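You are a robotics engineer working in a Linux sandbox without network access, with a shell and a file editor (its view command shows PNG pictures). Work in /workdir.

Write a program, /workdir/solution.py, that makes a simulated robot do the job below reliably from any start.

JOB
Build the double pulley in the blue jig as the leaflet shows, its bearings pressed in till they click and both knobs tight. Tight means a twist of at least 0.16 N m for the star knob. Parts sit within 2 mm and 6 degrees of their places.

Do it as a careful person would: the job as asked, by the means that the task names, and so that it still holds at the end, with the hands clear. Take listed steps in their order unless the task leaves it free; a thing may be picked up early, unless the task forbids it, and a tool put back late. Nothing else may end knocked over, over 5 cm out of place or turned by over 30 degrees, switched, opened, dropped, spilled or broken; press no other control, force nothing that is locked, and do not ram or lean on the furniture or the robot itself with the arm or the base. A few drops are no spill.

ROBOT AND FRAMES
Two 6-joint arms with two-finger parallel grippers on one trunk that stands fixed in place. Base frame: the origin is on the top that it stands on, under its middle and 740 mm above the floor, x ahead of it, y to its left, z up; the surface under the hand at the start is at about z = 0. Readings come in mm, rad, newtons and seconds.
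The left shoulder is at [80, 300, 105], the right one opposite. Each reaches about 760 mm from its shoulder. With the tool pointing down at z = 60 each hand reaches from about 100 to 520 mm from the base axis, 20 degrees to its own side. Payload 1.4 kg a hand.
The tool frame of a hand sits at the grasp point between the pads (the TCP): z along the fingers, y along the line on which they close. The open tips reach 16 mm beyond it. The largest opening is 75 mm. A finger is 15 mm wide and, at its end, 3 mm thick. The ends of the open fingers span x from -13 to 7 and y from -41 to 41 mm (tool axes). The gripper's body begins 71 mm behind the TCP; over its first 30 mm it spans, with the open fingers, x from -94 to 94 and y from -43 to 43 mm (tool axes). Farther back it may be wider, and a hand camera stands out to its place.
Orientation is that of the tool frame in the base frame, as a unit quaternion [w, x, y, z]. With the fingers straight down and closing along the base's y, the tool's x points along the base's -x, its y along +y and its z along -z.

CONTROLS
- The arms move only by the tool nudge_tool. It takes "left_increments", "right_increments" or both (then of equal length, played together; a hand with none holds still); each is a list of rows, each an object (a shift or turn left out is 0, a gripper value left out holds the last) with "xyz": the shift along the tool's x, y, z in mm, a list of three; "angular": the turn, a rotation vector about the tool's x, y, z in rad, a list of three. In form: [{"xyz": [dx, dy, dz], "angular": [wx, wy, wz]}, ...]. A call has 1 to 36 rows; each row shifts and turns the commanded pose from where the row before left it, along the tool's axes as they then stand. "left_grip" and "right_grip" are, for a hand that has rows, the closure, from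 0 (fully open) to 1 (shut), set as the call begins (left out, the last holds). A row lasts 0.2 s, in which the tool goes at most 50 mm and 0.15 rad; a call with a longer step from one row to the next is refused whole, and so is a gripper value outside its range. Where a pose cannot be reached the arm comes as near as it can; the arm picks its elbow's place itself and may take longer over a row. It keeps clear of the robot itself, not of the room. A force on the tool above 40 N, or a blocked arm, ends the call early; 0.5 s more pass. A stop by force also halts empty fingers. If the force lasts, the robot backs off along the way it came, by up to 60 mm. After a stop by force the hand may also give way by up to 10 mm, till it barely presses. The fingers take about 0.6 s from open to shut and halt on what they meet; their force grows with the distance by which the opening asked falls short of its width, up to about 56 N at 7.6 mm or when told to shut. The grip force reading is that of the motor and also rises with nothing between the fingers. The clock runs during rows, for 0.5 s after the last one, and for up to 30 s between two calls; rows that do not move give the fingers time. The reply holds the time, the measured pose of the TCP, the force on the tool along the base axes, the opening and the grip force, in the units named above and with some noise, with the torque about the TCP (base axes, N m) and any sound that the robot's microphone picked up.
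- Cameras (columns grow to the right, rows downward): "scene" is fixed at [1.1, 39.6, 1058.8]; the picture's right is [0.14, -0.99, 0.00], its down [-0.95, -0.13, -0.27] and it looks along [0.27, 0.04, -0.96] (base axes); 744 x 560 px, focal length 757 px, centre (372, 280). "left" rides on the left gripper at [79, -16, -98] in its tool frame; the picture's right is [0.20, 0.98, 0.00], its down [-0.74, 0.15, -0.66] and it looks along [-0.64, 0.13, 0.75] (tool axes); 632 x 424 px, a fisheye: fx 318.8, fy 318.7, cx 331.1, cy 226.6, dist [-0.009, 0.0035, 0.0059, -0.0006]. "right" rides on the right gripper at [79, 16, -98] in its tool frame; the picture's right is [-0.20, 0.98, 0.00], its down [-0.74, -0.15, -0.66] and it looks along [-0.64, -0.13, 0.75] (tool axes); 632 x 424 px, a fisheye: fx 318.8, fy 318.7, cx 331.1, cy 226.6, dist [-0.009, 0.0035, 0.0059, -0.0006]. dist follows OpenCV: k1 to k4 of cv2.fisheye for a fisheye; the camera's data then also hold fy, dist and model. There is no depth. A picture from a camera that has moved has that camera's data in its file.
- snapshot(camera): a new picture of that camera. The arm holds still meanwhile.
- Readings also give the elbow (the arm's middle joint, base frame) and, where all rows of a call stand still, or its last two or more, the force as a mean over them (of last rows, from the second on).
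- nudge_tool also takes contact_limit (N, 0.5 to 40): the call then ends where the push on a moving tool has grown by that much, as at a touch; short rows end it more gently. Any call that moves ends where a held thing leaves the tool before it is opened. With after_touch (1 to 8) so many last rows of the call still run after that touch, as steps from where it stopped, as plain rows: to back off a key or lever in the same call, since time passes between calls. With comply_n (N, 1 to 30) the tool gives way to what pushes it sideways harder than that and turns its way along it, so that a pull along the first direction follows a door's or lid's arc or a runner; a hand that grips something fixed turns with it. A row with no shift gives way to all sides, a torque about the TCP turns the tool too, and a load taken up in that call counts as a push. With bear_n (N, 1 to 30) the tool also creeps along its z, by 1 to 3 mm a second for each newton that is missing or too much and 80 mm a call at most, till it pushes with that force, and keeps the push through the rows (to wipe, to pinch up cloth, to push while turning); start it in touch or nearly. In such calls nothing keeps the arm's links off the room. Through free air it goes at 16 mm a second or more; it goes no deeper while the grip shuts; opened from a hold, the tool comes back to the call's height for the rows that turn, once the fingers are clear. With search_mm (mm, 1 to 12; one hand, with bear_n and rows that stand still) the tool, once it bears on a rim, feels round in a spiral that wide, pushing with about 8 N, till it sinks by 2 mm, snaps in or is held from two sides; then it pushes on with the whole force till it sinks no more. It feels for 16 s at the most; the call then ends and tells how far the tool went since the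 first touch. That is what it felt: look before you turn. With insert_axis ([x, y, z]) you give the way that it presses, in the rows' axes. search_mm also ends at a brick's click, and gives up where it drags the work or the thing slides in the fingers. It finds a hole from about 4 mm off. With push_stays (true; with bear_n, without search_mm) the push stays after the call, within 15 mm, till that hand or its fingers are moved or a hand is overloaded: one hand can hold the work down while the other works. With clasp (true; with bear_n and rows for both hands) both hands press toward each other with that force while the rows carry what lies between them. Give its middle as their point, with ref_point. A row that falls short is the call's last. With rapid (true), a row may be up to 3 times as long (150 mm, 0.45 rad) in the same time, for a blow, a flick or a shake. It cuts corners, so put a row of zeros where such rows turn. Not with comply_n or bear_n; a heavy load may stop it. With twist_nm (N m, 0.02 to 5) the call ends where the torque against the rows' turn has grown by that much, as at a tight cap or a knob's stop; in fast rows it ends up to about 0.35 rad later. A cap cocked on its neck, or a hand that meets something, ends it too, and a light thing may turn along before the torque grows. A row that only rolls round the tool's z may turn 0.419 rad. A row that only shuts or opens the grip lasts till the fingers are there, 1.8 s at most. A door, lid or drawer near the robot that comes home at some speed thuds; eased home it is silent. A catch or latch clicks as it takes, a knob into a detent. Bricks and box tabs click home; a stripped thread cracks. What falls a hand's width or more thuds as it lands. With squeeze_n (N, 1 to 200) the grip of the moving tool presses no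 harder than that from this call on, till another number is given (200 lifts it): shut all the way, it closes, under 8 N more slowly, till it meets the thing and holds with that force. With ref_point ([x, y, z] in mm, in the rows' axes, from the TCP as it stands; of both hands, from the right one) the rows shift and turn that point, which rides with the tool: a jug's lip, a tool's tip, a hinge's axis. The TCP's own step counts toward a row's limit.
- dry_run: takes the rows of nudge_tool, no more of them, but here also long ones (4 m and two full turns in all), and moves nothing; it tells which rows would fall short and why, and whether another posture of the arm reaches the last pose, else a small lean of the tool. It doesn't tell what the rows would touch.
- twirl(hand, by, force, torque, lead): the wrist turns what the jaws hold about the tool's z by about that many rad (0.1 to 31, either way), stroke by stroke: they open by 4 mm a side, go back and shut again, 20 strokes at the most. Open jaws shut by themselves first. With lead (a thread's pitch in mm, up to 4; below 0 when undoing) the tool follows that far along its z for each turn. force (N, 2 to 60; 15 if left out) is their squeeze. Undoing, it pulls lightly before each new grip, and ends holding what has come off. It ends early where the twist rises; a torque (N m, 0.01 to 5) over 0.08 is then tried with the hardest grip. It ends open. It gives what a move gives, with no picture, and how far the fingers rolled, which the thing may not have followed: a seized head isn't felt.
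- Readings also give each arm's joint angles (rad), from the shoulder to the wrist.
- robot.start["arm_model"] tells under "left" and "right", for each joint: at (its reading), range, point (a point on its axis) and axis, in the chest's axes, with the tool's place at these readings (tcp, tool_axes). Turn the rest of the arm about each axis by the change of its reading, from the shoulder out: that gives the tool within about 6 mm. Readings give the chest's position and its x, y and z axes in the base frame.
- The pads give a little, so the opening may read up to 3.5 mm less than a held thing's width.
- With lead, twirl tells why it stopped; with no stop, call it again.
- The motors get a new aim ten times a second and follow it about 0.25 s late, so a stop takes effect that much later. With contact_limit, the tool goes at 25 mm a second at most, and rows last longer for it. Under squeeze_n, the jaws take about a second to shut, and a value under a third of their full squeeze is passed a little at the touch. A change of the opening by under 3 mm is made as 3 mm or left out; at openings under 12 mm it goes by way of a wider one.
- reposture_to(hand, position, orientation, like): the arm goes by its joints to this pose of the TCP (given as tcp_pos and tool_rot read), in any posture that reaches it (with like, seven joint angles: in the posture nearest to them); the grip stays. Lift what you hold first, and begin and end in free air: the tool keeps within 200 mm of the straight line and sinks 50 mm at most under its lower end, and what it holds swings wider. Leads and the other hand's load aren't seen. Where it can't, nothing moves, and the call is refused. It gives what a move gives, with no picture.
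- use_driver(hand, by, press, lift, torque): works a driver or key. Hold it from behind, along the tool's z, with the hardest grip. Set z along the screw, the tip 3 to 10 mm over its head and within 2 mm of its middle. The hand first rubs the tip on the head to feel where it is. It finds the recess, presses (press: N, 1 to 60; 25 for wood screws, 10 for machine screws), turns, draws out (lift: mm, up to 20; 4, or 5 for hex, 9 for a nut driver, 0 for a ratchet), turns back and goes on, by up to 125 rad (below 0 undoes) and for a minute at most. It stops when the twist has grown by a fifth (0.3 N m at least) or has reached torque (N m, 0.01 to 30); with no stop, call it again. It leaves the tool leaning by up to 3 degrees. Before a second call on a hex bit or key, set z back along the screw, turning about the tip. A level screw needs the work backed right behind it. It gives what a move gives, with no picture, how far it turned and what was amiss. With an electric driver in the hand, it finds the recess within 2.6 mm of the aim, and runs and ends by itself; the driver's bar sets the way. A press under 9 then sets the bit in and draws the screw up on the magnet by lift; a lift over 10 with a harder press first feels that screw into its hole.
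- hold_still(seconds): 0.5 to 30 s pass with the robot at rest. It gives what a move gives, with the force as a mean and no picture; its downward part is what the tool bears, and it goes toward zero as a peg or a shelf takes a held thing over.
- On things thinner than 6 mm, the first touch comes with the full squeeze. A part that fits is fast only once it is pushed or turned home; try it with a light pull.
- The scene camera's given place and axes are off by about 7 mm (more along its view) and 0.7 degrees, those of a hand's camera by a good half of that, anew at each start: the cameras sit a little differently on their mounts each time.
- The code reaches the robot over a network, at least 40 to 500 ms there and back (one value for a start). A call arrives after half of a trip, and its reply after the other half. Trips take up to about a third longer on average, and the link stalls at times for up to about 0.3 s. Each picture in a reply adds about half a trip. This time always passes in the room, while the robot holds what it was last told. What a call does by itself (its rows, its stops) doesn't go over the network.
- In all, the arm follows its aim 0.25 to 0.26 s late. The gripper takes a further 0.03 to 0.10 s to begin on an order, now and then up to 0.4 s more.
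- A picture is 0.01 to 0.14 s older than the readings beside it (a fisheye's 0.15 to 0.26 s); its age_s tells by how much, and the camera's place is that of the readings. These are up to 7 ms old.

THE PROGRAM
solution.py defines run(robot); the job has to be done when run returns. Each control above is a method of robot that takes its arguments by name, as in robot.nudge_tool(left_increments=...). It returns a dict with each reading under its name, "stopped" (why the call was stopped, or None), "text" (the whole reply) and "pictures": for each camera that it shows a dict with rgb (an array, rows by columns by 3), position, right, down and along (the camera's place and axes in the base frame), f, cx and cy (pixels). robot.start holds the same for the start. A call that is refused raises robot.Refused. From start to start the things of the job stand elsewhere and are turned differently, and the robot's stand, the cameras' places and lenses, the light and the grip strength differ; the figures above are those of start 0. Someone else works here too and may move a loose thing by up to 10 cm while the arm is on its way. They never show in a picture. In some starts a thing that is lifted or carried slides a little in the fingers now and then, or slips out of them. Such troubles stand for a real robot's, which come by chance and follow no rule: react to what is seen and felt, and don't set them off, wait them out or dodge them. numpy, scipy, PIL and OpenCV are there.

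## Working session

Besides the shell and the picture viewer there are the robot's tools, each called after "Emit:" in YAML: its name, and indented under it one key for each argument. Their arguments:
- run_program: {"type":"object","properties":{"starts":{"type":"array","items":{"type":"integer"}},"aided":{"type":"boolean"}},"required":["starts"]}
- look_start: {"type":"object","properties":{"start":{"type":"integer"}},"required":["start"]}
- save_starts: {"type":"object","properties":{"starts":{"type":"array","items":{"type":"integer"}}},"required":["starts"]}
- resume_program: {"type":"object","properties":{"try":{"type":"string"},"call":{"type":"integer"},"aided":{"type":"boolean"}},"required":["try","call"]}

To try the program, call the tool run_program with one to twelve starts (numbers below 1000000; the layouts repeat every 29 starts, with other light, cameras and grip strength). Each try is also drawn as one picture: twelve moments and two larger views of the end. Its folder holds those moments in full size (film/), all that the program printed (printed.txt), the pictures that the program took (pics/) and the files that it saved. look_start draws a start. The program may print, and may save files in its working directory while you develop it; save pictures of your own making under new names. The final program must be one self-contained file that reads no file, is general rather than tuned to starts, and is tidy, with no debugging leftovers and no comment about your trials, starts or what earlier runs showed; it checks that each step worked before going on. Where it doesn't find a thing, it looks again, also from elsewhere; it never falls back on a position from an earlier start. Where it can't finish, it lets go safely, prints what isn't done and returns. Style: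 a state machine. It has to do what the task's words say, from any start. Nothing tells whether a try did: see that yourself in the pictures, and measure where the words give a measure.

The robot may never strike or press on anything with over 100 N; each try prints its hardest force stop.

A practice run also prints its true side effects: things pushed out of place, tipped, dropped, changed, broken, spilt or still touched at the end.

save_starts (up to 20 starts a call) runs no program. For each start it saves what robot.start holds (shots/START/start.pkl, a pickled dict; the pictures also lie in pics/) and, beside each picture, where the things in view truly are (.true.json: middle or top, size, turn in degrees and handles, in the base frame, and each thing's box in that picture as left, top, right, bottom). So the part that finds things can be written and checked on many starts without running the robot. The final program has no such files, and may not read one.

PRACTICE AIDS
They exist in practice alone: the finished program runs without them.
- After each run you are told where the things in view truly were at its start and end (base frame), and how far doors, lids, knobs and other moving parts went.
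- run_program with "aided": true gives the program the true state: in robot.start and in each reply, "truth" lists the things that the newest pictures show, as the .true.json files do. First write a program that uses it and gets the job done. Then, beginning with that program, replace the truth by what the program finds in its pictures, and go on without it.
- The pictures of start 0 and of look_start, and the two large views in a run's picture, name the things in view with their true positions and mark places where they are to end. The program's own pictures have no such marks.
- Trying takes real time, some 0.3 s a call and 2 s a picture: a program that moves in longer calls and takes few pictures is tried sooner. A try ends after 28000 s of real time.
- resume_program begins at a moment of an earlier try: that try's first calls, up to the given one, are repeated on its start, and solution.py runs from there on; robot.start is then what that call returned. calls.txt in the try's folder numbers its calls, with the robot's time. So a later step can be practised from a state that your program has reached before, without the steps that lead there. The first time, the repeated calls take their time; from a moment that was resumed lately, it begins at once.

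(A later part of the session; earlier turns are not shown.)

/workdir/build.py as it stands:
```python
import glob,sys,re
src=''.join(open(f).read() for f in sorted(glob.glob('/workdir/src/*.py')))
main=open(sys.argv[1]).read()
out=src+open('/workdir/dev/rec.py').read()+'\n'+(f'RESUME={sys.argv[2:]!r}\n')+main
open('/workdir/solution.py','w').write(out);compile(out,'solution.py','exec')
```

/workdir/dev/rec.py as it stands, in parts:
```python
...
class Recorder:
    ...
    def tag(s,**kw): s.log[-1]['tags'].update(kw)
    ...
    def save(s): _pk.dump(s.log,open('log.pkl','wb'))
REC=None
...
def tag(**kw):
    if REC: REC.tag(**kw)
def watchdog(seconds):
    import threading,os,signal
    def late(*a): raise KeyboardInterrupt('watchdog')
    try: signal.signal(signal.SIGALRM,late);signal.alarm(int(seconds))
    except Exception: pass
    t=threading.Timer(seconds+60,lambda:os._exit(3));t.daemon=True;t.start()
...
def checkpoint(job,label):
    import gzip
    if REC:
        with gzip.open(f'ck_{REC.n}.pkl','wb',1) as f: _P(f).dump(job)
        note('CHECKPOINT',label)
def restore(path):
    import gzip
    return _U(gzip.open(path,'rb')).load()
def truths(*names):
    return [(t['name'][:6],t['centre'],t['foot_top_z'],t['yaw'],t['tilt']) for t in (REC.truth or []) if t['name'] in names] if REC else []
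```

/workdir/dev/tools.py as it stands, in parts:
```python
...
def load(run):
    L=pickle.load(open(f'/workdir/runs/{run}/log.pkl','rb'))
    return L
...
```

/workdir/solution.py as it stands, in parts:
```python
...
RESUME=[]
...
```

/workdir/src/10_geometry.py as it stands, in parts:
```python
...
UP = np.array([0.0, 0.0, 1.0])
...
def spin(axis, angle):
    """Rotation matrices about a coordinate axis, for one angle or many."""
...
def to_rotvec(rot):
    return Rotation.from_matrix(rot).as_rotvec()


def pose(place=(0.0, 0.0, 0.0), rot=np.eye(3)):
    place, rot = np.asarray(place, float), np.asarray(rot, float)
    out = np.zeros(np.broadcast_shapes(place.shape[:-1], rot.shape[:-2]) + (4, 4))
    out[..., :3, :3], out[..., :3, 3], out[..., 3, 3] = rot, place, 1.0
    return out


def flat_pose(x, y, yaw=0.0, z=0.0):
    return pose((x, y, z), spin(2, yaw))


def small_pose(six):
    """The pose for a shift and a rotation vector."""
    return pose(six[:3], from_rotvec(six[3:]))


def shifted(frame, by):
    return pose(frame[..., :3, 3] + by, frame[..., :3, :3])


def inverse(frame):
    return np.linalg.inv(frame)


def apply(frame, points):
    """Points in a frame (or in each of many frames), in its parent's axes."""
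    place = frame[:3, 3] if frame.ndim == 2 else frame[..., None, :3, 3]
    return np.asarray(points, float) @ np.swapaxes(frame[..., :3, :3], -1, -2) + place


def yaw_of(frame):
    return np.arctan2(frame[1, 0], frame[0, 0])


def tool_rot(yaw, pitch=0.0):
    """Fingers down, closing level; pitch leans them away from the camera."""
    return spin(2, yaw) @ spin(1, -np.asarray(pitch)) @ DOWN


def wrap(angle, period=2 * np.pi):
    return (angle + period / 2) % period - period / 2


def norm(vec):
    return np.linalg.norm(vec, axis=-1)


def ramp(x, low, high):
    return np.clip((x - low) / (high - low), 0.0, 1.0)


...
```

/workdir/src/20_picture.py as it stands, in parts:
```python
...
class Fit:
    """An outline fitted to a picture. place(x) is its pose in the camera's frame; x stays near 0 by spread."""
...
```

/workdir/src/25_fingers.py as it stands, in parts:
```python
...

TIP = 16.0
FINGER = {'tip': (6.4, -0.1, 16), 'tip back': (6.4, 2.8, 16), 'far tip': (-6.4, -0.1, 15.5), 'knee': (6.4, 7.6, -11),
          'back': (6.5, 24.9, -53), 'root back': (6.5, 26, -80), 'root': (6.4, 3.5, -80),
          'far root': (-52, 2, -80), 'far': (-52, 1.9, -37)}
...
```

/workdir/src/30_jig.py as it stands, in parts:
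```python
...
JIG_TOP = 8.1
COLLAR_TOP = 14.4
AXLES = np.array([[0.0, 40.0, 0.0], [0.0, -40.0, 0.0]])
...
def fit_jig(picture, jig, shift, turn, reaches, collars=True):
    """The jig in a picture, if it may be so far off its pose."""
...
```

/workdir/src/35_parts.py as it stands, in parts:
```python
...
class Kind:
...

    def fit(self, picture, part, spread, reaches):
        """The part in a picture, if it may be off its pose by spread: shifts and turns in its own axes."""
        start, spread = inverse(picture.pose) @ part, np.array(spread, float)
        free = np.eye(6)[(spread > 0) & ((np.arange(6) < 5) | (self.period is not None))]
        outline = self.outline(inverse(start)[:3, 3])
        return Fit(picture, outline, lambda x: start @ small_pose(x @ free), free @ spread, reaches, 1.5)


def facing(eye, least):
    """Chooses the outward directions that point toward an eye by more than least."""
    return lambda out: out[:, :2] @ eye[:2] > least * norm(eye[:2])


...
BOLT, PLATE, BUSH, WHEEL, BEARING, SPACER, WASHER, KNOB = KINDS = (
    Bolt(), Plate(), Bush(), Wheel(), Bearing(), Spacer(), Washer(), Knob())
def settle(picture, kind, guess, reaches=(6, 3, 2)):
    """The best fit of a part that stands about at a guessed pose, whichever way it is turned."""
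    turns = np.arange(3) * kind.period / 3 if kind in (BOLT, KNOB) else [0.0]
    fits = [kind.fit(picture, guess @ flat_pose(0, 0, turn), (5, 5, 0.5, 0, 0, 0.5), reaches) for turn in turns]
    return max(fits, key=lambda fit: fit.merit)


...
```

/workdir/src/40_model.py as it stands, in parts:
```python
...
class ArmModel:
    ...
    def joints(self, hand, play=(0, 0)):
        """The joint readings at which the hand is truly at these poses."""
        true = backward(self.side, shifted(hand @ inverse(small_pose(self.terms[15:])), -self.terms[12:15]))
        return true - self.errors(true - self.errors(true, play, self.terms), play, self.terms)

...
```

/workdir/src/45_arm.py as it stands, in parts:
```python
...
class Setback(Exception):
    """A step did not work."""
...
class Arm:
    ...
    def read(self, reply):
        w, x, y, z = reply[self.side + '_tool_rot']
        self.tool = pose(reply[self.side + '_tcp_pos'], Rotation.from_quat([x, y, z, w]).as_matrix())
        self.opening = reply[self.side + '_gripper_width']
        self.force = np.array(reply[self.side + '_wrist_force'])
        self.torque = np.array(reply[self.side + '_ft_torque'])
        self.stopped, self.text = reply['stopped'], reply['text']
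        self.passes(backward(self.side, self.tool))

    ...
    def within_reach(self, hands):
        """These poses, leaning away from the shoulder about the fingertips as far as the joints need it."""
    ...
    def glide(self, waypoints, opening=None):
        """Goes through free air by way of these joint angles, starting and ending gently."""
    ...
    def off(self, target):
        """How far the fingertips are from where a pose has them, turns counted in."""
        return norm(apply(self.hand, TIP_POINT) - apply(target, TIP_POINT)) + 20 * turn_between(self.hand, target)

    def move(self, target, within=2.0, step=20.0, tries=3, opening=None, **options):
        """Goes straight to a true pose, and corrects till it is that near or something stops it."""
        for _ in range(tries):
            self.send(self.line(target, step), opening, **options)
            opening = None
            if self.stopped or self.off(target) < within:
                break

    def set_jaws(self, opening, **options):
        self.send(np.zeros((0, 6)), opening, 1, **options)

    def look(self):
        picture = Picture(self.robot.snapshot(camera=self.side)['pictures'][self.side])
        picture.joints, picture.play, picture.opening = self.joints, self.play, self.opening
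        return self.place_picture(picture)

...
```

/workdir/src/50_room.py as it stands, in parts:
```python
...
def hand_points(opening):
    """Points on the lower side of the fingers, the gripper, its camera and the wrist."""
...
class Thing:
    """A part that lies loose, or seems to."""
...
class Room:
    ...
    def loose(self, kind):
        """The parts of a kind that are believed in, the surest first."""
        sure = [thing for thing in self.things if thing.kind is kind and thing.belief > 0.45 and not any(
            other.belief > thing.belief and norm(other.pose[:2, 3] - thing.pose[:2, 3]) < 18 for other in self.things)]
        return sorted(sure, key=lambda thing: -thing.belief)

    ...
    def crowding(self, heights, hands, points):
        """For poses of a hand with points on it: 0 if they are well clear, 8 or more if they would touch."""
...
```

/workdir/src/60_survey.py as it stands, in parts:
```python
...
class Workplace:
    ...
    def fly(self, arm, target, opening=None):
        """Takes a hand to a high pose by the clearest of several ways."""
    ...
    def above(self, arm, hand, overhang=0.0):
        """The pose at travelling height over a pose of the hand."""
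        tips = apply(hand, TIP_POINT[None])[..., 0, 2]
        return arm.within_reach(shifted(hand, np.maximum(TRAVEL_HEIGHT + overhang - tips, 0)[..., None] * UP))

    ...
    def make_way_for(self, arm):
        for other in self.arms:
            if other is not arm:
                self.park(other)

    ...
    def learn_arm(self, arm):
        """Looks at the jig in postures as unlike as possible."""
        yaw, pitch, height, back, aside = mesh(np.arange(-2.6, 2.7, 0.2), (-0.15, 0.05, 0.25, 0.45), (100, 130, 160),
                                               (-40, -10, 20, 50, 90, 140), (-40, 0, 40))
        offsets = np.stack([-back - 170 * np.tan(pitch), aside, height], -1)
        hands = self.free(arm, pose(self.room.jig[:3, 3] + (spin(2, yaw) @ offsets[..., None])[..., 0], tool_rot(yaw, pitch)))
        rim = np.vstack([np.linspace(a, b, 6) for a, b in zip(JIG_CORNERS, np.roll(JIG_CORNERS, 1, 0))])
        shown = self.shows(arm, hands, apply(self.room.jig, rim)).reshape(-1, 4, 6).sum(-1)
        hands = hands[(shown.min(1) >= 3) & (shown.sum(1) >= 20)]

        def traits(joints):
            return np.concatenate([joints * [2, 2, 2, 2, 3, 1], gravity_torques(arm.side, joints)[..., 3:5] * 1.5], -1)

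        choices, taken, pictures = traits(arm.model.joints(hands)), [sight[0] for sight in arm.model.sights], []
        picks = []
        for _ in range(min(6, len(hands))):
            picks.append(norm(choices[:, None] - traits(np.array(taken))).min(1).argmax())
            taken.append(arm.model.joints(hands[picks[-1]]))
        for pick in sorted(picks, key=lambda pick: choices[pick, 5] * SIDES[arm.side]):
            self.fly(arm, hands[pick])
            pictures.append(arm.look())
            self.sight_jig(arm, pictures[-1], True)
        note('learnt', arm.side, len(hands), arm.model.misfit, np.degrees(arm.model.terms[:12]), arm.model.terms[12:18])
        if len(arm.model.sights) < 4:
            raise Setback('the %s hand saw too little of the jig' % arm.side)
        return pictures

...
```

View /workdir/runs/006_start2/film.png

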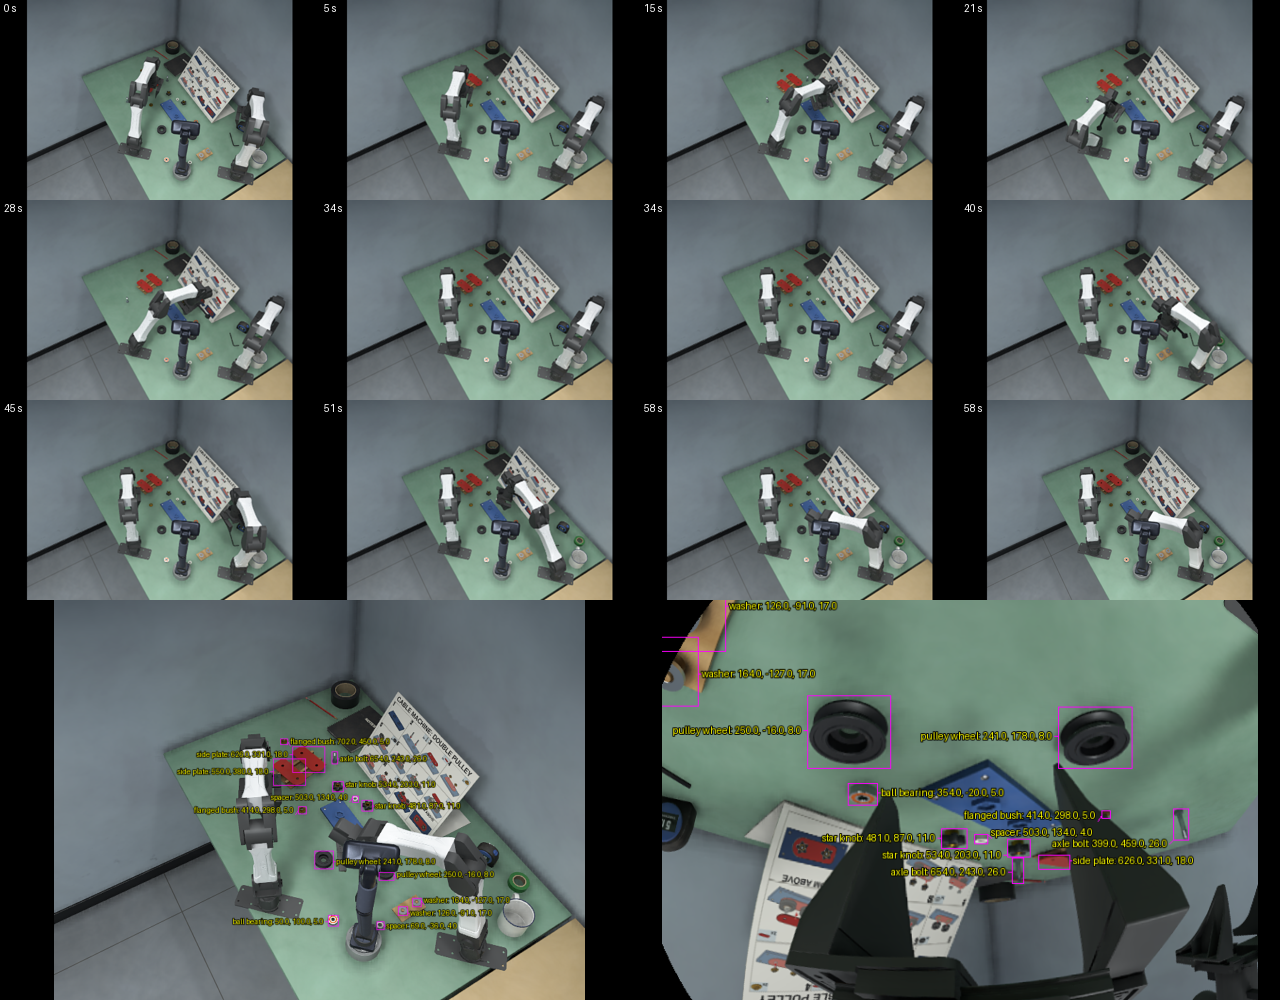

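```bash
cd /workdir; python - <<'E'
s=open('/workdir/src/60_survey.py').read()
s=s.replace("            self.fly(arm, hands[pick])\n","            self.fly(arm, arm.within_reach(hands[pick]))\n")
open('/workdir/src/60_survey.py','w').write(s)
s=open('/workdir/src/35_parts.py').read()
a=s.index("    def fit(self, picture, part, spread, reaches):");b=s.index("def facing")
s=s[:a]+'''    def fit(self, picture, part, spread, reaches, pivot=None):
        """The part in a picture, if it may be off its pose by spread: shifts and turns in the pivot's axes."""
        pivot, spread = part if pivot is None else pivot, np.array(spread, float)
        before, after = inverse(picture.pose) @ pivot, inverse(pivot) @ part
        free = np.eye(6)[(spread > 0) & ((np.arange(6) < 5) | (self.period is not None))]
        outline = self.outline(inverse(before @ after)[:3, 3])
        return Fit(picture, outline, lambda x: before @ small_pose(x @ free) @ after, free @ spread, reaches, 1.5)

    def grip(self, yaw, pitch):
        """The hand's poses in the part's frame when it grips the part."""
        rot, sine, cosine = tool_rot(yaw, pitch), np.sin(pitch), np.cos(pitch)
        corner_level = self.tip_level + 2 * PAD_HALF * np.maximum(-sine, 0)
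        rise = self.touch_level - corner_level
        inset = np.minimum(PAD_HALF, 0.5 * rise / np.maximum(sine * cosine, 1e-3) + PAD_HALF * (pitch <= 0))
        ahead = rise * sine / cosine - inset
        corner = np.stack([ahead * np.cos(yaw), ahead * np.sin(yaw), corner_level], -1)
        return pose(corner - rot @ [PAD_HALF, 0, TIP], rot)


'''+s[b:]
def attrs(cls,line):
    global s
    i=s.index('class %s(Kind):\n'%cls);j=s.index('\n',s.index('\n',i)+1)+1
    s=s[:j]+'    '+line+'\n'+s[j:]
L='tip_level, touch_level, width, gape, seat = '
attrs('Bolt',L+'17.0, 24.0, 10.0, 30.0, JIG_TOP')
attrs('Plate',L+'-2.0, 1.5, 55.6, 72.0, 14.5')
attrs('Bush',L+'3.5, 7.0, 15.0, 32.0, 17.5')
attrs('Wheel',L+'1.5, 9.0, 58.0, 75.0, 20.0')
attrs('Bearing',L+'3.5, 7.5, 29.0, 45.0, 34.0')
attrs('Spacer',L+'2.0, 6.0, 20.0, 36.0, 36.0')
attrs('Washer',L+'-2.0, 1.3, 27.0, 42.0, 47.0')
attrs('Knob',L+'8.0, 15.0, 35.0, 52.0, 58.0')
s=s.replace("turns = np.arange(3) * kind.period / 3 if","turns = np.arange(-1, 2) * kind.period / 3 if")
open('/workdir/src/35_parts.py','w').write(s)
s=open('/workdir/src/25_fingers.py').read()
s=s.replace("TIP = 16.0\n","TIP = 16.0\nPAD_HALF = 6.4\n");open('/workdir/src/25_fingers.py','w').write(s)
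E
cat > src/70_handling.py <<'E'
# ----------------------------------------------------------------------------
# Taking parts up and putting them on.
# ----------------------------------------------------------------------------

BOLT_TOP = JIG_TOP + BOLT.height
YAWS = np.radians(np.arange(0, 360, 10))
PITCHES = np.array([-0.3, -0.15, 0.0, 0.1, 0.2, 0.3, 0.4, 0.5, 0.6, 0.7])


def turned(yaws):
    return pose(rot=spin(2, yaws))


def entry_level(kind):
    """The height of a part's underside where it first meets what it goes onto."""
    return COLLAR_TOP if kind is BOLT else BOLT_TOP


def seat_pose(kind, axle, level):
    """A part's pose in the jig's frame; the plates lie across both axles, their round ends to the right."""
    return flat_pose(0, 0, -np.pi / 2, level) if kind is PLATE else flat_pose(*AXLES[axle, :2], 0.0, level)


def seat_turns(kind):
    """The turns about its axis with which a part may be put on."""
    return YAWS[::6] if kind is BOLT else YAWS[:1] if kind is PLATE else YAWS


def grip_yaws(kind):
    return YAWS[::18] if kind is PLATE else np.radians(np.arange(0, 360, 36)) if kind is KNOB else YAWS


class Handling(Workplace):
    def strain(self, arm, hands, lift, heights, points):
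        """The cost of coming straight down by lift to these poses of a hand."""
        shape, hands = hands.shape[:-2], hands.reshape(-1, 4, 4)
        room = np.minimum(arm.room(hands), arm.room(shifted(hands, lift * UP)))
        cost = np.where(room > 0.04, 0.6 * ramp(-room, -0.2, -0.04), np.inf)
        able = np.isfinite(cost)
        cost[able] += self.room.crowding(heights, hands[able], points)
        return cost.reshape(shape)

    def grip_costs(self, arm, kind, where, without):
        """All grips on a part at a pose, by pitch and yaw, and what each costs."""
        pitch, yaw = np.meshgrid(PITCHES, grip_yaws(kind), indexing='ij')
        grips = kind.grip(yaw, pitch)
        cost = self.strain(arm, where @ grips, 22, self.room.heights(without), hand_points(kind.gape))
        return grips, cost + 5 * pitch ** 2 + np.where(pitch < 0, 0.3 if kind is PLATE else np.inf, 0)

    def seat_costs(self, arm, kind, axle, grips):
        """For each grip, the cost of putting the part on with each of its turns."""
        seats = self.room.jig @ seat_pose(kind, axle, kind.seat) @ turned(seat_turns(kind))
        heights = self.room.heights(open_axles=(0, 1) if kind is PLATE else (axle,))
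        lift = entry_level(kind) - kind.seat + (36 if kind is BOLT else 10)
        return self.strain(arm, seats @ grips[..., None, :, :], lift, heights, hand_points(kind.width + 10))

    def best_grip(self, arm, thing, axle):
        grips, cost = self.grip_costs(arm, thing.kind, thing.pose, thing)
        able = np.isfinite(cost)
        if not able.any():
            return np.inf, None
        cost = cost[able] + self.seat_costs(arm, thing.kind, axle, grips[able]).min(-1)
        return cost.min(), grips[able][cost.argmin()]

    def look_at(self, arm, thing, reaches):
        """Sets a loose part's pose by a new picture; False if it isn't there."""
        picture = arm.look()
        fit = settle(picture, thing.kind, thing.pose, reaches)
        tag(fit=fit.local, kind=thing.kind.name, hand=arm.hand, cam=picture.pose, opening=arm.opening)
        note('look_at', thing.kind.name, fit.share, fit.merit, fit.pose[:3, 3] - thing.pose[:3, 3], np.degrees(wrap(yaw_of(fit.pose) - yaw_of(thing.pose))))
        if fit.share < thing.kind.least_share:
            return False
        thing.pose = fit.pose
        return True

    def pick(self, arm, thing, grip):
        kind = thing.kind
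        self.make_way_for(arm)
        self.rise(arm)
        self.fly(arm, self.above(arm, thing.pose @ grip), kind.gape)
        if not self.look_at(arm, thing, (12, 6, 3, 2)):
            raise Setback('not there')
        near = shifted(thing.pose @ grip, 20 * UP)
        lifts = np.linspace(max(arm.hand[2, 3] - near[2, 3], 0), 0, 5)[1:]
        arm.glide(arm.model.joints(arm.within_reach(shifted(near, lifts[:, None] * UP))))
        note('near off', arm.hand[:3, 3] - near[:3, 3])
        if not self.look_at(arm, thing, (6, 3, 2)):
            raise Setback('not there')
        target = thing.pose @ grip
        arm.move(target, 0.7, 8, contact_limit=10)
        note('grasp off', arm.hand[:3, 3] - target[:3, 3], arm.force)
        hand = arm.hand
        arm.set_jaws(0, squeeze_n=20)
        note('gripped', arm.opening, arm.reply_force, arm.hand[:3, 3] - hand[:3, 3], arm.force)
        held = inverse(hand) @ thing.pose
        held[1, 3] = 0
        arm.load = Thing(kind, held)
        self.room.things.remove(thing)
        self.rise(arm)
        self.look_in_hand(arm, arm.look(), (2, 0.5, 1.0, 0.01, 0.04, 0.1))

    def look_in_hand(self, arm, picture, spread):
        kind, hand = arm.load.kind, arm.hand
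        part = hand @ arm.load.pose
        axes = np.stack([np.cross(hand[:3, 1], part[:3, 2]), hand[:3, 1], part[:3, 2]], 1)
        pivot = pose(apply(part, kind.touch_level * UP), Rotation.from_matrix(axes).as_matrix())
        fit = kind.fit(picture, part, spread, (8, 4, 2, 2), pivot)
        tag(fit=fit.local, kind=kind.name, hand=hand, cam=picture.pose, opening=arm.opening)
        note('in hand', fit.share, fit.merit, fit.x[:3], np.degrees(fit.x[3:]), (inverse(hand) @ fit.pose)[:3, 3], arm.opening, truths(kind.name))
        arm.load.pose = inverse(hand) @ fit.pose

    def see_jig(self, picture):
        """The jig's pose as a picture from close by has it."""
        fit = fit_jig(picture, self.room.jig, 2.0, 0.006, (8, 4), False)
        tag(jig=fit.local)
        note('jig', fit.sides, fit.x[:3], np.degrees(fit.x[3:]))
        return fit.pose

    def put_on(self, arm, axle):
        kind = arm.load.kind
        costs = self.seat_costs(arm, kind, axle, inverse(arm.load.pose))
        turn = turned(seat_turns(kind)[costs.argmin()])
        entry = entry_level(kind)

        def hand_for(jig, level):
            return jig @ seat_pose(kind, axle, level) @ turn @ inverse(arm.load.pose)

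        jig = self.room.jig
        self.fly(arm, self.above(arm, hand_for(jig, entry + 12), max(kind.tip_level, 0)))
        near = hand_for(jig, entry + 5)
        lifts = np.linspace(max(arm.hand[2, 3] - near[2, 3], 0), 0, 5)[1:]
        arm.glide(arm.model.joints(arm.within_reach(shifted(near, lifts[:, None] * UP))))
        for _ in range(4):
            picture = arm.look()
            self.look_in_hand(arm, picture, (1, 0.3, 0.5, 0.005, 0.01, 0.02))
            jig = self.see_jig(picture)
            miss = (inverse(jig @ seat_pose(kind, axle, entry) @ turn) @ arm.hand @ arm.load.pose)
            note('miss', (jig[:3, :3] @ turn[:3, :3] @ seat_pose(kind, axle, entry)[:3, :3] @ miss[:3, 3]), np.degrees(to_rotvec(miss[:3, :3])))
            if norm(miss[:2, 3]) < 0.35 and miss[2, 3] < 3.5:
                break
            arm.move(hand_for(jig, entry + 2), 0.3, 8, 4)
        for level in (entry - 4, kind.seat + 0.5):
            if level >= kind.seat:
                target = hand_for(jig, level)
                arm.move(target, 0.7, 5, 2, contact_limit=8)
                note('down', level, arm.hand[:3, 3] - target[:3, 3], arm.force, arm.stopped)
                if arm.stopped:
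                    break
        arm.look()
        note(truths(kind.name))
        arm.set_jaws(kind.width + 10)
        arm.load = None
        self.rise(arm)
        picture = arm.look()
        jig = self.see_jig(picture)
        fit = kind.fit(picture, jig @ seat_pose(kind, axle, kind.seat), (0.5, 0.5, 4, 0, 0, 0.1), (6, 3, 2))
        tag(fit=fit.local, kind=kind.name)
        note('placed', fit.share, (inverse(jig) @ fit.pose)[:3, 3], truths(kind.name))

    def do(self, kind, axle):
        options = [(*self.best_grip(arm, thing, axle), arm, thing) for thing in self.room.loose(kind)[:2] for arm in self.arms]
        cost, grip, arm, thing = min(options, key=lambda option: option[0])
        note('DO', kind.name, axle, arm.side, np.array([option[0] for option in options]), thing.pose[:2, 3])
        self.pick(arm, thing, grip)
        checkpoint(self, 'picked')
        self.put_on(arm, axle)
        checkpoint(self, 'placed')


E
sed -i "s/^        self.force = np.array(reply\[self.side + '_wrist_force'\])/&\n        self.reply_force = reply[self.side + '_gripper_force']/" src/45_arm.py
cat > tmp/m2.py <<'E'
def run(robot):
    global REC
    watchdog(900);robot=REC=Recorder(robot,int(RESUME[1]))
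    try:
        w=restore(f'/workdir/runs/{RESUME[0]}/ck_{RESUME[1]}.pkl');w.__class__=Handling
        for kind,axle in ((BOLT,0),(BOLT,1),(PLATE,0),(BUSH,0),(BUSH,1),(WHEEL,0),(WHEEL,1),(BEARING,0)):
            w.do(kind,axle)
    except BaseException: print(_tb.format_exc()[-600:])
    robot.save()
E
python build.py tmp/m2.py 006_start0 39
cat > dev/sol.py <<'E'
exec(open('/workdir/dev/off.py').read());exec(open('/workdir/dev/rec.py').read())
def note(*a): print(*a)
E
cat > tmp/v.py <<'E'
exec(open('/workdir/dev/sol.py').read())
import time
w=restore('runs/006_start0/ck_39.pkl');w.__class__=Handling
for k in KINDS:
    t=time.time();print(k.name,[round(float(w.best_grip(a,th,0)[0]),2) for th in w.room.loose(k) for a in w.arms],time.time()-t)
E
python tmp/v.py
```

```text
axle bolt [0.0, 0.2, 0.0, 0.2] 0.7051751613616943
side plate [0.55, inf, 0.55, inf] 0.46392226219177246
flanged bush [0.0, 0.57, 0.0, 2.85] 0.7689149379730225
pulley wheel [0.0, 0.2, inf, 0.2] 0.7297937870025635
ball bearing [0.4, 0.6, 1.25, 0.2] 0.8149728775024414
spacer [0.0, 0.2, 1.25, 0.2] 0.8054163455963135
washer [inf, 0.2, inf, 0.2] 0.5697164535522461
star knob [0.05, 0.2, 0.2, 0.2] 0.6648871898651123
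```

```bash
cd /workdir && ls && wc -l src/*.py dev/*.py tmp/m2.py && cat src/70_handling.py && cat tmp/m2.py
```

```text
build.py
dev
pics
runs
shots
solution.py
src
start0
tmp
  158 src/10_geometry.py
  231 src/20_picture.py
   41 src/25_fingers.py
   60 src/27_plan.py
   57 src/30_jig.py
  221 src/35_parts.py
   49 src/40_model.py
  150 src/45_arm.py
  152 src/50_room.py
  189 src/60_survey.py
  169 src/70_handling.py
   49 dev/ba.py
   41 dev/base0.py
   27 dev/kin0.py
   90 dev/off.py
   57 dev/rec.py
    2 dev/sol.py
   31 dev/tools.py
    9 tmp/m2.py
 1783 total
# ----------------------------------------------------------------------------
# Taking parts up and putting them on.
# ----------------------------------------------------------------------------

BOLT_TOP = JIG_TOP + BOLT.height
YAWS = np.radians(np.arange(0, 360, 10))
PITCHES = np.array([-0.3, -0.15, 0.0, 0.1, 0.2, 0.3, 0.4, 0.5, 0.6, 0.7])


def turned(yaws):
    return pose(rot=spin(2, yaws))


def entry_level(kind):
    """The height of a part's underside where it first meets what it goes onto."""
    return COLLAR_TOP if kind is BOLT else BOLT_TOP


def seat_pose(kind, axle, level):
    """A part's pose in the jig's frame; the plates lie across both axles, their round ends to the right."""
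    return flat_pose(0, 0, -np.pi / 2, level) if kind is PLATE else flat_pose(*AXLES[axle, :2], 0.0, level)


def seat_turns(kind):
    """The turns about its axis with which a part may be put on."""
    return YAWS[::6] if kind is BOLT else YAWS[:1] if kind is PLATE else YAWS


def grip_yaws(kind):
    return YAWS[::18] if kind is PLATE else np.radians(np.arange(0, 360, 36)) if kind is KNOB else YAWS


class Handling(Workplace):
    def strain(self, arm, hands, lift, heights, points):
        """The cost of coming straight down by lift to these poses of a hand."""
        shape, hands = hands.shape[:-2], hands.reshape(-1, 4, 4)
        room = np.minimum(arm.room(hands), arm.room(shifted(hands, lift * UP)))
        cost = np.where(room > 0.04, 0.6 * ramp(-room, -0.2, -0.04), np.inf)
        able = np.isfinite(cost)
        cost[able] += self.room.crowding(heights, hands[able], points)
        return cost.reshape(shape)

    def grip_costs(self, arm, kind, where, without):
        """All grips on a part at a pose, by pitch and yaw, and what each costs."""
        pitch, yaw = np.meshgrid(PITCHES, grip_yaws(kind), indexing='ij')
        grips = kind.grip(yaw, pitch)
        cost = self.strain(arm, where @ grips, 22, self.room.heights(without), hand_points(kind.gape))
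        return grips, cost + 5 * pitch ** 2 + np.where(pitch < 0, 0.3 if kind is PLATE else np.inf, 0)

    def seat_costs(self, arm, kind, axle, grips):
        """For each grip, the cost of putting the part on with each of its turns."""
        seats = self.room.jig @ seat_pose(kind, axle, kind.seat) @ turned(seat_turns(kind))
        heights = self.room.heights(open_axles=(0, 1) if kind is PLATE else (axle,))
        lift = entry_level(kind) - kind.seat + (36 if kind is BOLT else 10)
        return self.strain(arm, seats @ grips[..., None, :, :], lift, heights, hand_points(kind.width + 10))

    def best_grip(self, arm, thing, axle):
        grips, cost = self.grip_costs(arm, thing.kind, thing.pose, thing)
        able = np.isfinite(cost)
        if not able.any():
            return np.inf, None
        cost = cost[able] + self.seat_costs(arm, thing.kind, axle, grips[able]).min(-1)
        return cost.min(), grips[able][cost.argmin()]

    def look_at(self, arm, thing, reaches):
        """Sets a loose part's pose by a new picture; False if it isn't there."""
        picture = arm.look()
        fit = settle(picture, thing.kind, thing.pose, reaches)
        tag(fit=fit.local, kind=thing.kind.name, hand=arm.hand, cam=picture.pose, opening=arm.opening)
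        note('look_at', thing.kind.name, fit.share, fit.merit, fit.pose[:3, 3] - thing.pose[:3, 3], np.degrees(wrap(yaw_of(fit.pose) - yaw_of(thing.pose))))
        if fit.share < thing.kind.least_share:
            return False
        thing.pose = fit.pose
        return True

    def pick(self, arm, thing, grip):
        kind = thing.kind
        self.make_way_for(arm)
        self.rise(arm)
        self.fly(arm, self.above(arm, thing.pose @ grip), kind.gape)
        if not self.look_at(arm, thing, (12, 6, 3, 2)):
            raise Setback('not there')
        near = shifted(thing.pose @ grip, 20 * UP)
        lifts = np.linspace(max(arm.hand[2, 3] - near[2, 3], 0), 0, 5)[1:]
        arm.glide(arm.model.joints(arm.within_reach(shifted(near, lifts[:, None] * UP))))
        note('near off', arm.hand[:3, 3] - near[:3, 3])
        if not self.look_at(arm, thing, (6, 3, 2)):
            raise Setback('not there')
        target = thing.pose @ grip
        arm.move(target, 0.7, 8, contact_limit=10)
        note('grasp off', arm.hand[:3, 3] - target[:3, 3], arm.force)
        hand = arm.hand
        arm.set_jaws(0, squeeze_n=20)
        note('gripped', arm.opening, arm.reply_force, arm.hand[:3, 3] - hand[:3, 3], arm.force)
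        held = inverse(hand) @ thing.pose
        held[1, 3] = 0
        arm.load = Thing(kind, held)
        self.room.things.remove(thing)
        self.rise(arm)
        self.look_in_hand(arm, arm.look(), (2, 0.5, 1.0, 0.01, 0.04, 0.1))

    def look_in_hand(self, arm, picture, spread):
        kind, hand = arm.load.kind, arm.hand
        part = hand @ arm.load.pose
        axes = np.stack([np.cross(hand[:3, 1], part[:3, 2]), hand[:3, 1], part[:3, 2]], 1)
        pivot = pose(apply(part, kind.touch_level * UP), Rotation.from_matrix(axes).as_matrix())
        fit = kind.fit(picture, part, spread, (8, 4, 2, 2), pivot)
        tag(fit=fit.local, kind=kind.name, hand=hand, cam=picture.pose, opening=arm.opening)
        note('in hand', fit.share, fit.merit, fit.x[:3], np.degrees(fit.x[3:]), (inverse(hand) @ fit.pose)[:3, 3], arm.opening, truths(kind.name))
        arm.load.pose = inverse(hand) @ fit.pose

    def see_jig(self, picture):
        """The jig's pose as a picture from close by has it."""
        fit = fit_jig(picture, self.room.jig, 2.0, 0.006, (8, 4), False)
        tag(jig=fit.local)
        note('jig', fit.sides, fit.x[:3], np.degrees(fit.x[3:]))
        return fit.pose

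    def put_on(self, arm, axle):
        kind = arm.load.kind
        costs = self.seat_costs(arm, kind, axle, inverse(arm.load.pose))
        turn = turned(seat_turns(kind)[costs.argmin()])
        entry = entry_level(kind)

        def hand_for(jig, level):
            return jig @ seat_pose(kind, axle, level) @ turn @ inverse(arm.load.pose)

        jig = self.room.jig
        self.fly(arm, self.above(arm, hand_for(jig, entry + 12), max(kind.tip_level, 0)))
        near = hand_for(jig, entry + 5)
        lifts = np.linspace(max(arm.hand[2, 3] - near[2, 3], 0), 0, 5)[1:]
        arm.glide(arm.model.joints(arm.within_reach(shifted(near, lifts[:, None] * UP))))
        for _ in range(4):
            picture = arm.look()
            self.look_in_hand(arm, picture, (1, 0.3, 0.5, 0.005, 0.01, 0.02))
            jig = self.see_jig(picture)
            miss = (inverse(jig @ seat_pose(kind, axle, entry) @ turn) @ arm.hand @ arm.load.pose)
            note('miss', (jig[:3, :3] @ turn[:3, :3] @ seat_pose(kind, axle, entry)[:3, :3] @ miss[:3, 3]), np.degrees(to_rotvec(miss[:3, :3])))
            if norm(miss[:2, 3]) < 0.35 and miss[2, 3] < 3.5:
                break
            arm.move(hand_for(jig, entry + 2), 0.3, 8, 4)
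        for level in (entry - 4, kind.seat + 0.5):
            if level >= kind.seat:
                target = hand_for(jig, level)
                arm.move(target, 0.7, 5, 2, contact_limit=8)
                note('down', level, arm.hand[:3, 3] - target[:3, 3], arm.force, arm.stopped)
                if arm.stopped:
                    break
        arm.look()
        note(truths(kind.name))
        arm.set_jaws(kind.width + 10)
        arm.load = None
        self.rise(arm)
        picture = arm.look()
        jig = self.see_jig(picture)
        fit = kind.fit(picture, jig @ seat_pose(kind, axle, kind.seat), (0.5, 0.5, 4, 0, 0, 0.1), (6, 3, 2))
        tag(fit=fit.local, kind=kind.name)
        note('placed', fit.share, (inverse(jig) @ fit.pose)[:3, 3], truths(kind.name))

    def do(self, kind, axle):
        options = [(*self.best_grip(arm, thing, axle), arm, thing) for thing in self.room.loose(kind)[:2] for arm in self.arms]
        cost, grip, arm, thing = min(options, key=lambda option: option[0])
        note('DO', kind.name, axle, arm.side, np.array([option[0] for option in options]), thing.pose[:2, 3])
        self.pick(arm, thing, grip)
        checkpoint(self, 'picked')
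        self.put_on(arm, axle)
        checkpoint(self, 'placed')


def run(robot):
    global REC
    watchdog(900);robot=REC=Recorder(robot,int(RESUME[1]))
    try:
        w=restore(f'/workdir/runs/{RESUME[0]}/ck_{RESUME[1]}.pkl');w.__class__=Handling
        for kind,axle in ((BOLT,0),(BOLT,1),(PLATE,0),(BUSH,0),(BUSH,1),(WHEEL,0),(WHEEL,1),(BEARING,0)):
            w.do(kind,axle)
    except BaseException: print(_tb.format_exc()[-600:])
    robot.save()
```

```bash
cd /workdir && cat src/45_arm.py src/40_model.py
```

```text
# ----------------------------------------------------------------------------
# An arm: moves to true poses, grips and looks.
# ----------------------------------------------------------------------------

FULL_OPENING = 75.0
TIP_POINT = np.array([0.0, 0.0, TIP])


class Setback(Exception):
    """A step did not work."""


def turn_between(first, second):
    return np.arccos(np.clip(((first[..., :3, :3] * second[..., :3, :3]).sum((-1, -2)) - 1) / 2, -1, 1))


class Arm:
    def __init__(self, robot, side):
        self.robot, self.side = robot, side
        self.joints, self.play = None, np.zeros(2)
        self.read(robot.start)
        self.model = ArmModel(side, inverse(self.tool) @ Picture(robot.start['pictures'][side]).pose)
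        self.load = None

    def read(self, reply):
        w, x, y, z = reply[self.side + '_tool_rot']
        self.tool = pose(reply[self.side + '_tcp_pos'], Rotation.from_quat([x, y, z, w]).as_matrix())
        self.opening = reply[self.side + '_gripper_width']
        self.force = np.array(reply[self.side + '_wrist_force'])
        self.reply_force = reply[self.side + '_gripper_force']
        self.torque = np.array(reply[self.side + '_ft_torque'])
        self.stopped, self.text = reply['stopped'], reply['text']
        self.passes(backward(self.side, self.tool))

    def passes(self, joints):
        """Keeps track of the side on which the first and the last joint have taken up their play."""
        if self.joints is not None:
            self.play = np.clip(self.play + (joints - self.joints)[[0, 5]] / 0.0018, -1, 1)
        self.joints = joints

    @property
    def hand(self):
        return self.model.hand(self.joints, self.play)

    def room(self, hands):
        return joint_room(self.model.joints(hands))

    def within_reach(self, hands):
        """These poses, leaning away from the shoulder about the fingertips as far as the joints need it."""
        tips = apply(hands, TIP_POINT[None])[..., 0, :]
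        outward = (tips - shoulder(self.side)) * [1, 1, 0]
        axis = np.cross(outward / norm(outward)[..., None], UP)
        result, room = hands.copy(), self.room(hands)
        for lean in np.arange(0.04, 1.0, 0.04):
            if np.all(room > 0.05):
                break
            rot = from_rotvec(lean * axis) @ hands[..., :3, :3]
            leaning = pose(tips - TIP * rot[..., 2], rot)
            better = (room <= 0.05) & (self.room(leaning) > room)
            result = np.where(better[..., None, None], leaning, result)
            room = self.room(result)
        return result

    def send(self, path, opening=None, still=0, **options):
        """Runs through joint angles, as steps from where the arm is read to be."""
        tools = np.concatenate([self.tool[None], forward(self.side, np.reshape(path, (-1, 6)))])
        rows = [{'xyz': step[:3, 3].tolist(), 'angular': to_rotvec(step[:3, :3]).tolist()}
                for step in inverse(tools[:-1]) @ tools[1:]] + [{}] * still
        if opening is not None:
            options[self.side + '_grip'] = float(np.clip(1 - opening / FULL_OPENING, 0, 1))
        for first in range(0, len(rows), 36):
            reply = self.robot.nudge_tool(**{self.side + '_increments': rows[first:first + 36]}, **options)
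            if not reply['stopped']:
                for joints in path[first:first + 36][:-1] if len(path) > 3 else ():
                    self.passes(joints)
            self.read(reply)
            if self.stopped:
                break

    def glide(self, waypoints, opening=None):
        """Goes through free air by way of these joint angles, starting and ending gently."""
        corners = np.vstack([self.joints, waypoints])
        dense = np.vstack([np.linspace(a, b, 20, endpoint=False) for a, b in zip(corners, corners[1:])] + [corners[-1]])
        tools = forward(self.side, dense)
        effort = np.max([norm(np.diff(tools[:, :3, 3], axis=0)) / 36, turn_between(tools[:-1], tools[1:]) / 0.115,
                         np.abs(np.diff(dense, axis=0)).max(1) / 0.14], 0)
        spent = np.concatenate([[0], np.cumsum(effort + 1e-6)])
        shares = np.cumsum([0.5] + [1.0] * int(spent[-1]) + [0.5, 0.2])
        path = np.stack([np.interp(shares / shares[-1] * spent[-1], spent, column) for column in dense.T], 1)
        self.send(path, opening)
        if self.stopped:
            raise Setback('the %s arm was stopped on its way' % self.side)

    def line(self, target, step):
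        """Joint angles along the straight line to a true pose, at most step apart."""
        start = self.hand
        turn, shift = to_rotvec(start[:3, :3].T @ target[:3, :3]), target[:3, 3] - start[:3, 3]
        count = int(np.ceil(max(norm(shift) / step, norm(turn) / 0.11, 0.5)))
        shares = np.arange(1, count + 1)[:, None] / count
        hands = pose(start[:3, 3] + shares * shift, start[:3, :3] @ from_rotvec(shares * turn))
        moves = (self.model.joints(target, self.play) - self.joints)[[0, 5]]
        path = self.model.joints(hands, np.where(np.abs(moves) > 0.0006, np.sign(moves), self.play))
        if joint_room(path).min() < -0.02:
            raise Setback('out of the %s arm\'s reach' % self.side)
        return path

    def off(self, target):
        """How far the fingertips are from where a pose has them, turns counted in."""
        return norm(apply(self.hand, TIP_POINT) - apply(target, TIP_POINT)) + 20 * turn_between(self.hand, target)

    def move(self, target, within=2.0, step=20.0, tries=3, opening=None, **options):
        """Goes straight to a true pose, and corrects till it is that near or something stops it."""
        for _ in range(tries):
            self.send(self.line(target, step), opening, **options)
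            opening = None
            if self.stopped or self.off(target) < within:
                break

    def set_jaws(self, opening, **options):
        self.send(np.zeros((0, 6)), opening, 1, **options)

    def look(self):
        picture = Picture(self.robot.snapshot(camera=self.side)['pictures'][self.side])
        picture.joints, picture.play, picture.opening = self.joints, self.play, self.opening
        return self.place_picture(picture)

    def place_picture(self, picture):
        """Sets a picture's pose and hidden part by what is known of the arm by now."""
        picture.pose = self.model.hand(picture.joints, picture.play) @ self.model.mount
        picture.hidden[:] = 0
        hide_fingers(picture, self.model.mount, picture.opening)
        return picture

    def find_fingers(self, pictures):
        """Finds the camera's true seat on the hand from pictures of the open fingers."""
        for picture in pictures:
            picture.hidden[:] = 0
        fits = [fit_fingers(picture, self.model.mount, picture.opening) for picture in pictures]
        shifts = [fit.x for fit in fits if fit.share > max(0.45, 0.8 * max(other.share for other in fits))]
        if not shifts:
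            raise Setback('the %s fingers do not show' % self.side)
        self.model.mount = pose(-np.median(shifts, 0)) @ self.model.mount

    def tucked(self, swing, roll=0.0, radius=230.0):
        """A high pose near the shoulder; swing and roll count outward from straight ahead."""
        swing, roll = SIDES[self.side] * np.asarray(swing), SIDES[self.side] * np.asarray(roll)
        place = np.stack([radius * np.cos(swing), radius * np.sin(swing), 55 + 0 * swing], -1) + shoulder(self.side)
        return pose(place, tool_rot(swing + roll))


# ----------------------------------------------------------------------------
# Where a hand truly is, learnt from pictures of the jig.
# ----------------------------------------------------------------------------

class ArmModel:
    """The hand's true pose for read joint angles: offsets, sag and play of the joints, and the arm's seat."""

    SPREAD = np.concatenate([np.radians([4, 3, 3, 3, 3, 3]), np.radians([0.05, 0.08, 0.5, 1.2]), np.radians([0.15, 0.15]),
                             [25, 25, 1.5], [1.0, 1.0, 1.0], np.radians([0.4, 0.4, 0.4])])
    USUAL = np.concatenate([np.zeros(6), np.radians([0, 0, 0.75, 2.2]), np.radians([0.1, 0.03]), np.zeros(9)])

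    def __init__(self, side, mount):
        self.side, self.mount = side, mount
        self.terms = self.USUAL.copy()
        self.sights = []

    def errors(self, joints, play, terms):
        errors = terms[:6] + 0 * joints
        errors[..., 1:5] += terms[6:10] * gravity_torques(self.side, joints)[..., 1:5]
        errors[..., [0, 5]] -= terms[10:12] * np.asarray(play)
        return errors

    def hand(self, joints, play=(0, 0), terms=None):
        terms = self.terms if terms is None else terms
        tool = forward(self.side, joints + self.errors(joints, play, terms))
        return shifted(tool, terms[12:15]) @ small_pose(terms[15:])

    def joints(self, hand, play=(0, 0)):
        """The joint readings at which the hand is truly at these poses."""
        true = backward(self.side, shifted(hand @ inverse(small_pose(self.terms[15:])), -self.terms[12:15]))
        return true - self.errors(true - self.errors(true, play, self.terms), play, self.terms)

    def learn(self, picture, corners, seen):
        """Adds a picture in which points with known places were seen at these places in the camera's frame."""
        self.sights.append((picture.joints, picture.play, corners, seen))
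        joints, play, corners, seen = (np.array(column) for column in zip(*self.sights))
        seen = seen / norm(seen)[..., None]

        def residuals(x):
            cameras = self.hand(joints, play, self.USUAL + x * self.SPREAD) @ self.mount
            local = apply(inverse(cameras), corners)
            return np.concatenate([(local / norm(local)[..., None] - seen).ravel() / 0.003, x])

        robust = np.concatenate([np.full(seen.size, 3.0), np.full(len(self.SPREAD), 30.0)])
        x = least_squares(residuals, (self.terms - self.USUAL) / self.SPREAD, 4, robust if len(seen) > 3 else None)
        self.terms = self.USUAL + x * self.SPREAD
        self.misfit = residuals(x)[:seen.size].reshape(len(seen), -1).std(1)
```

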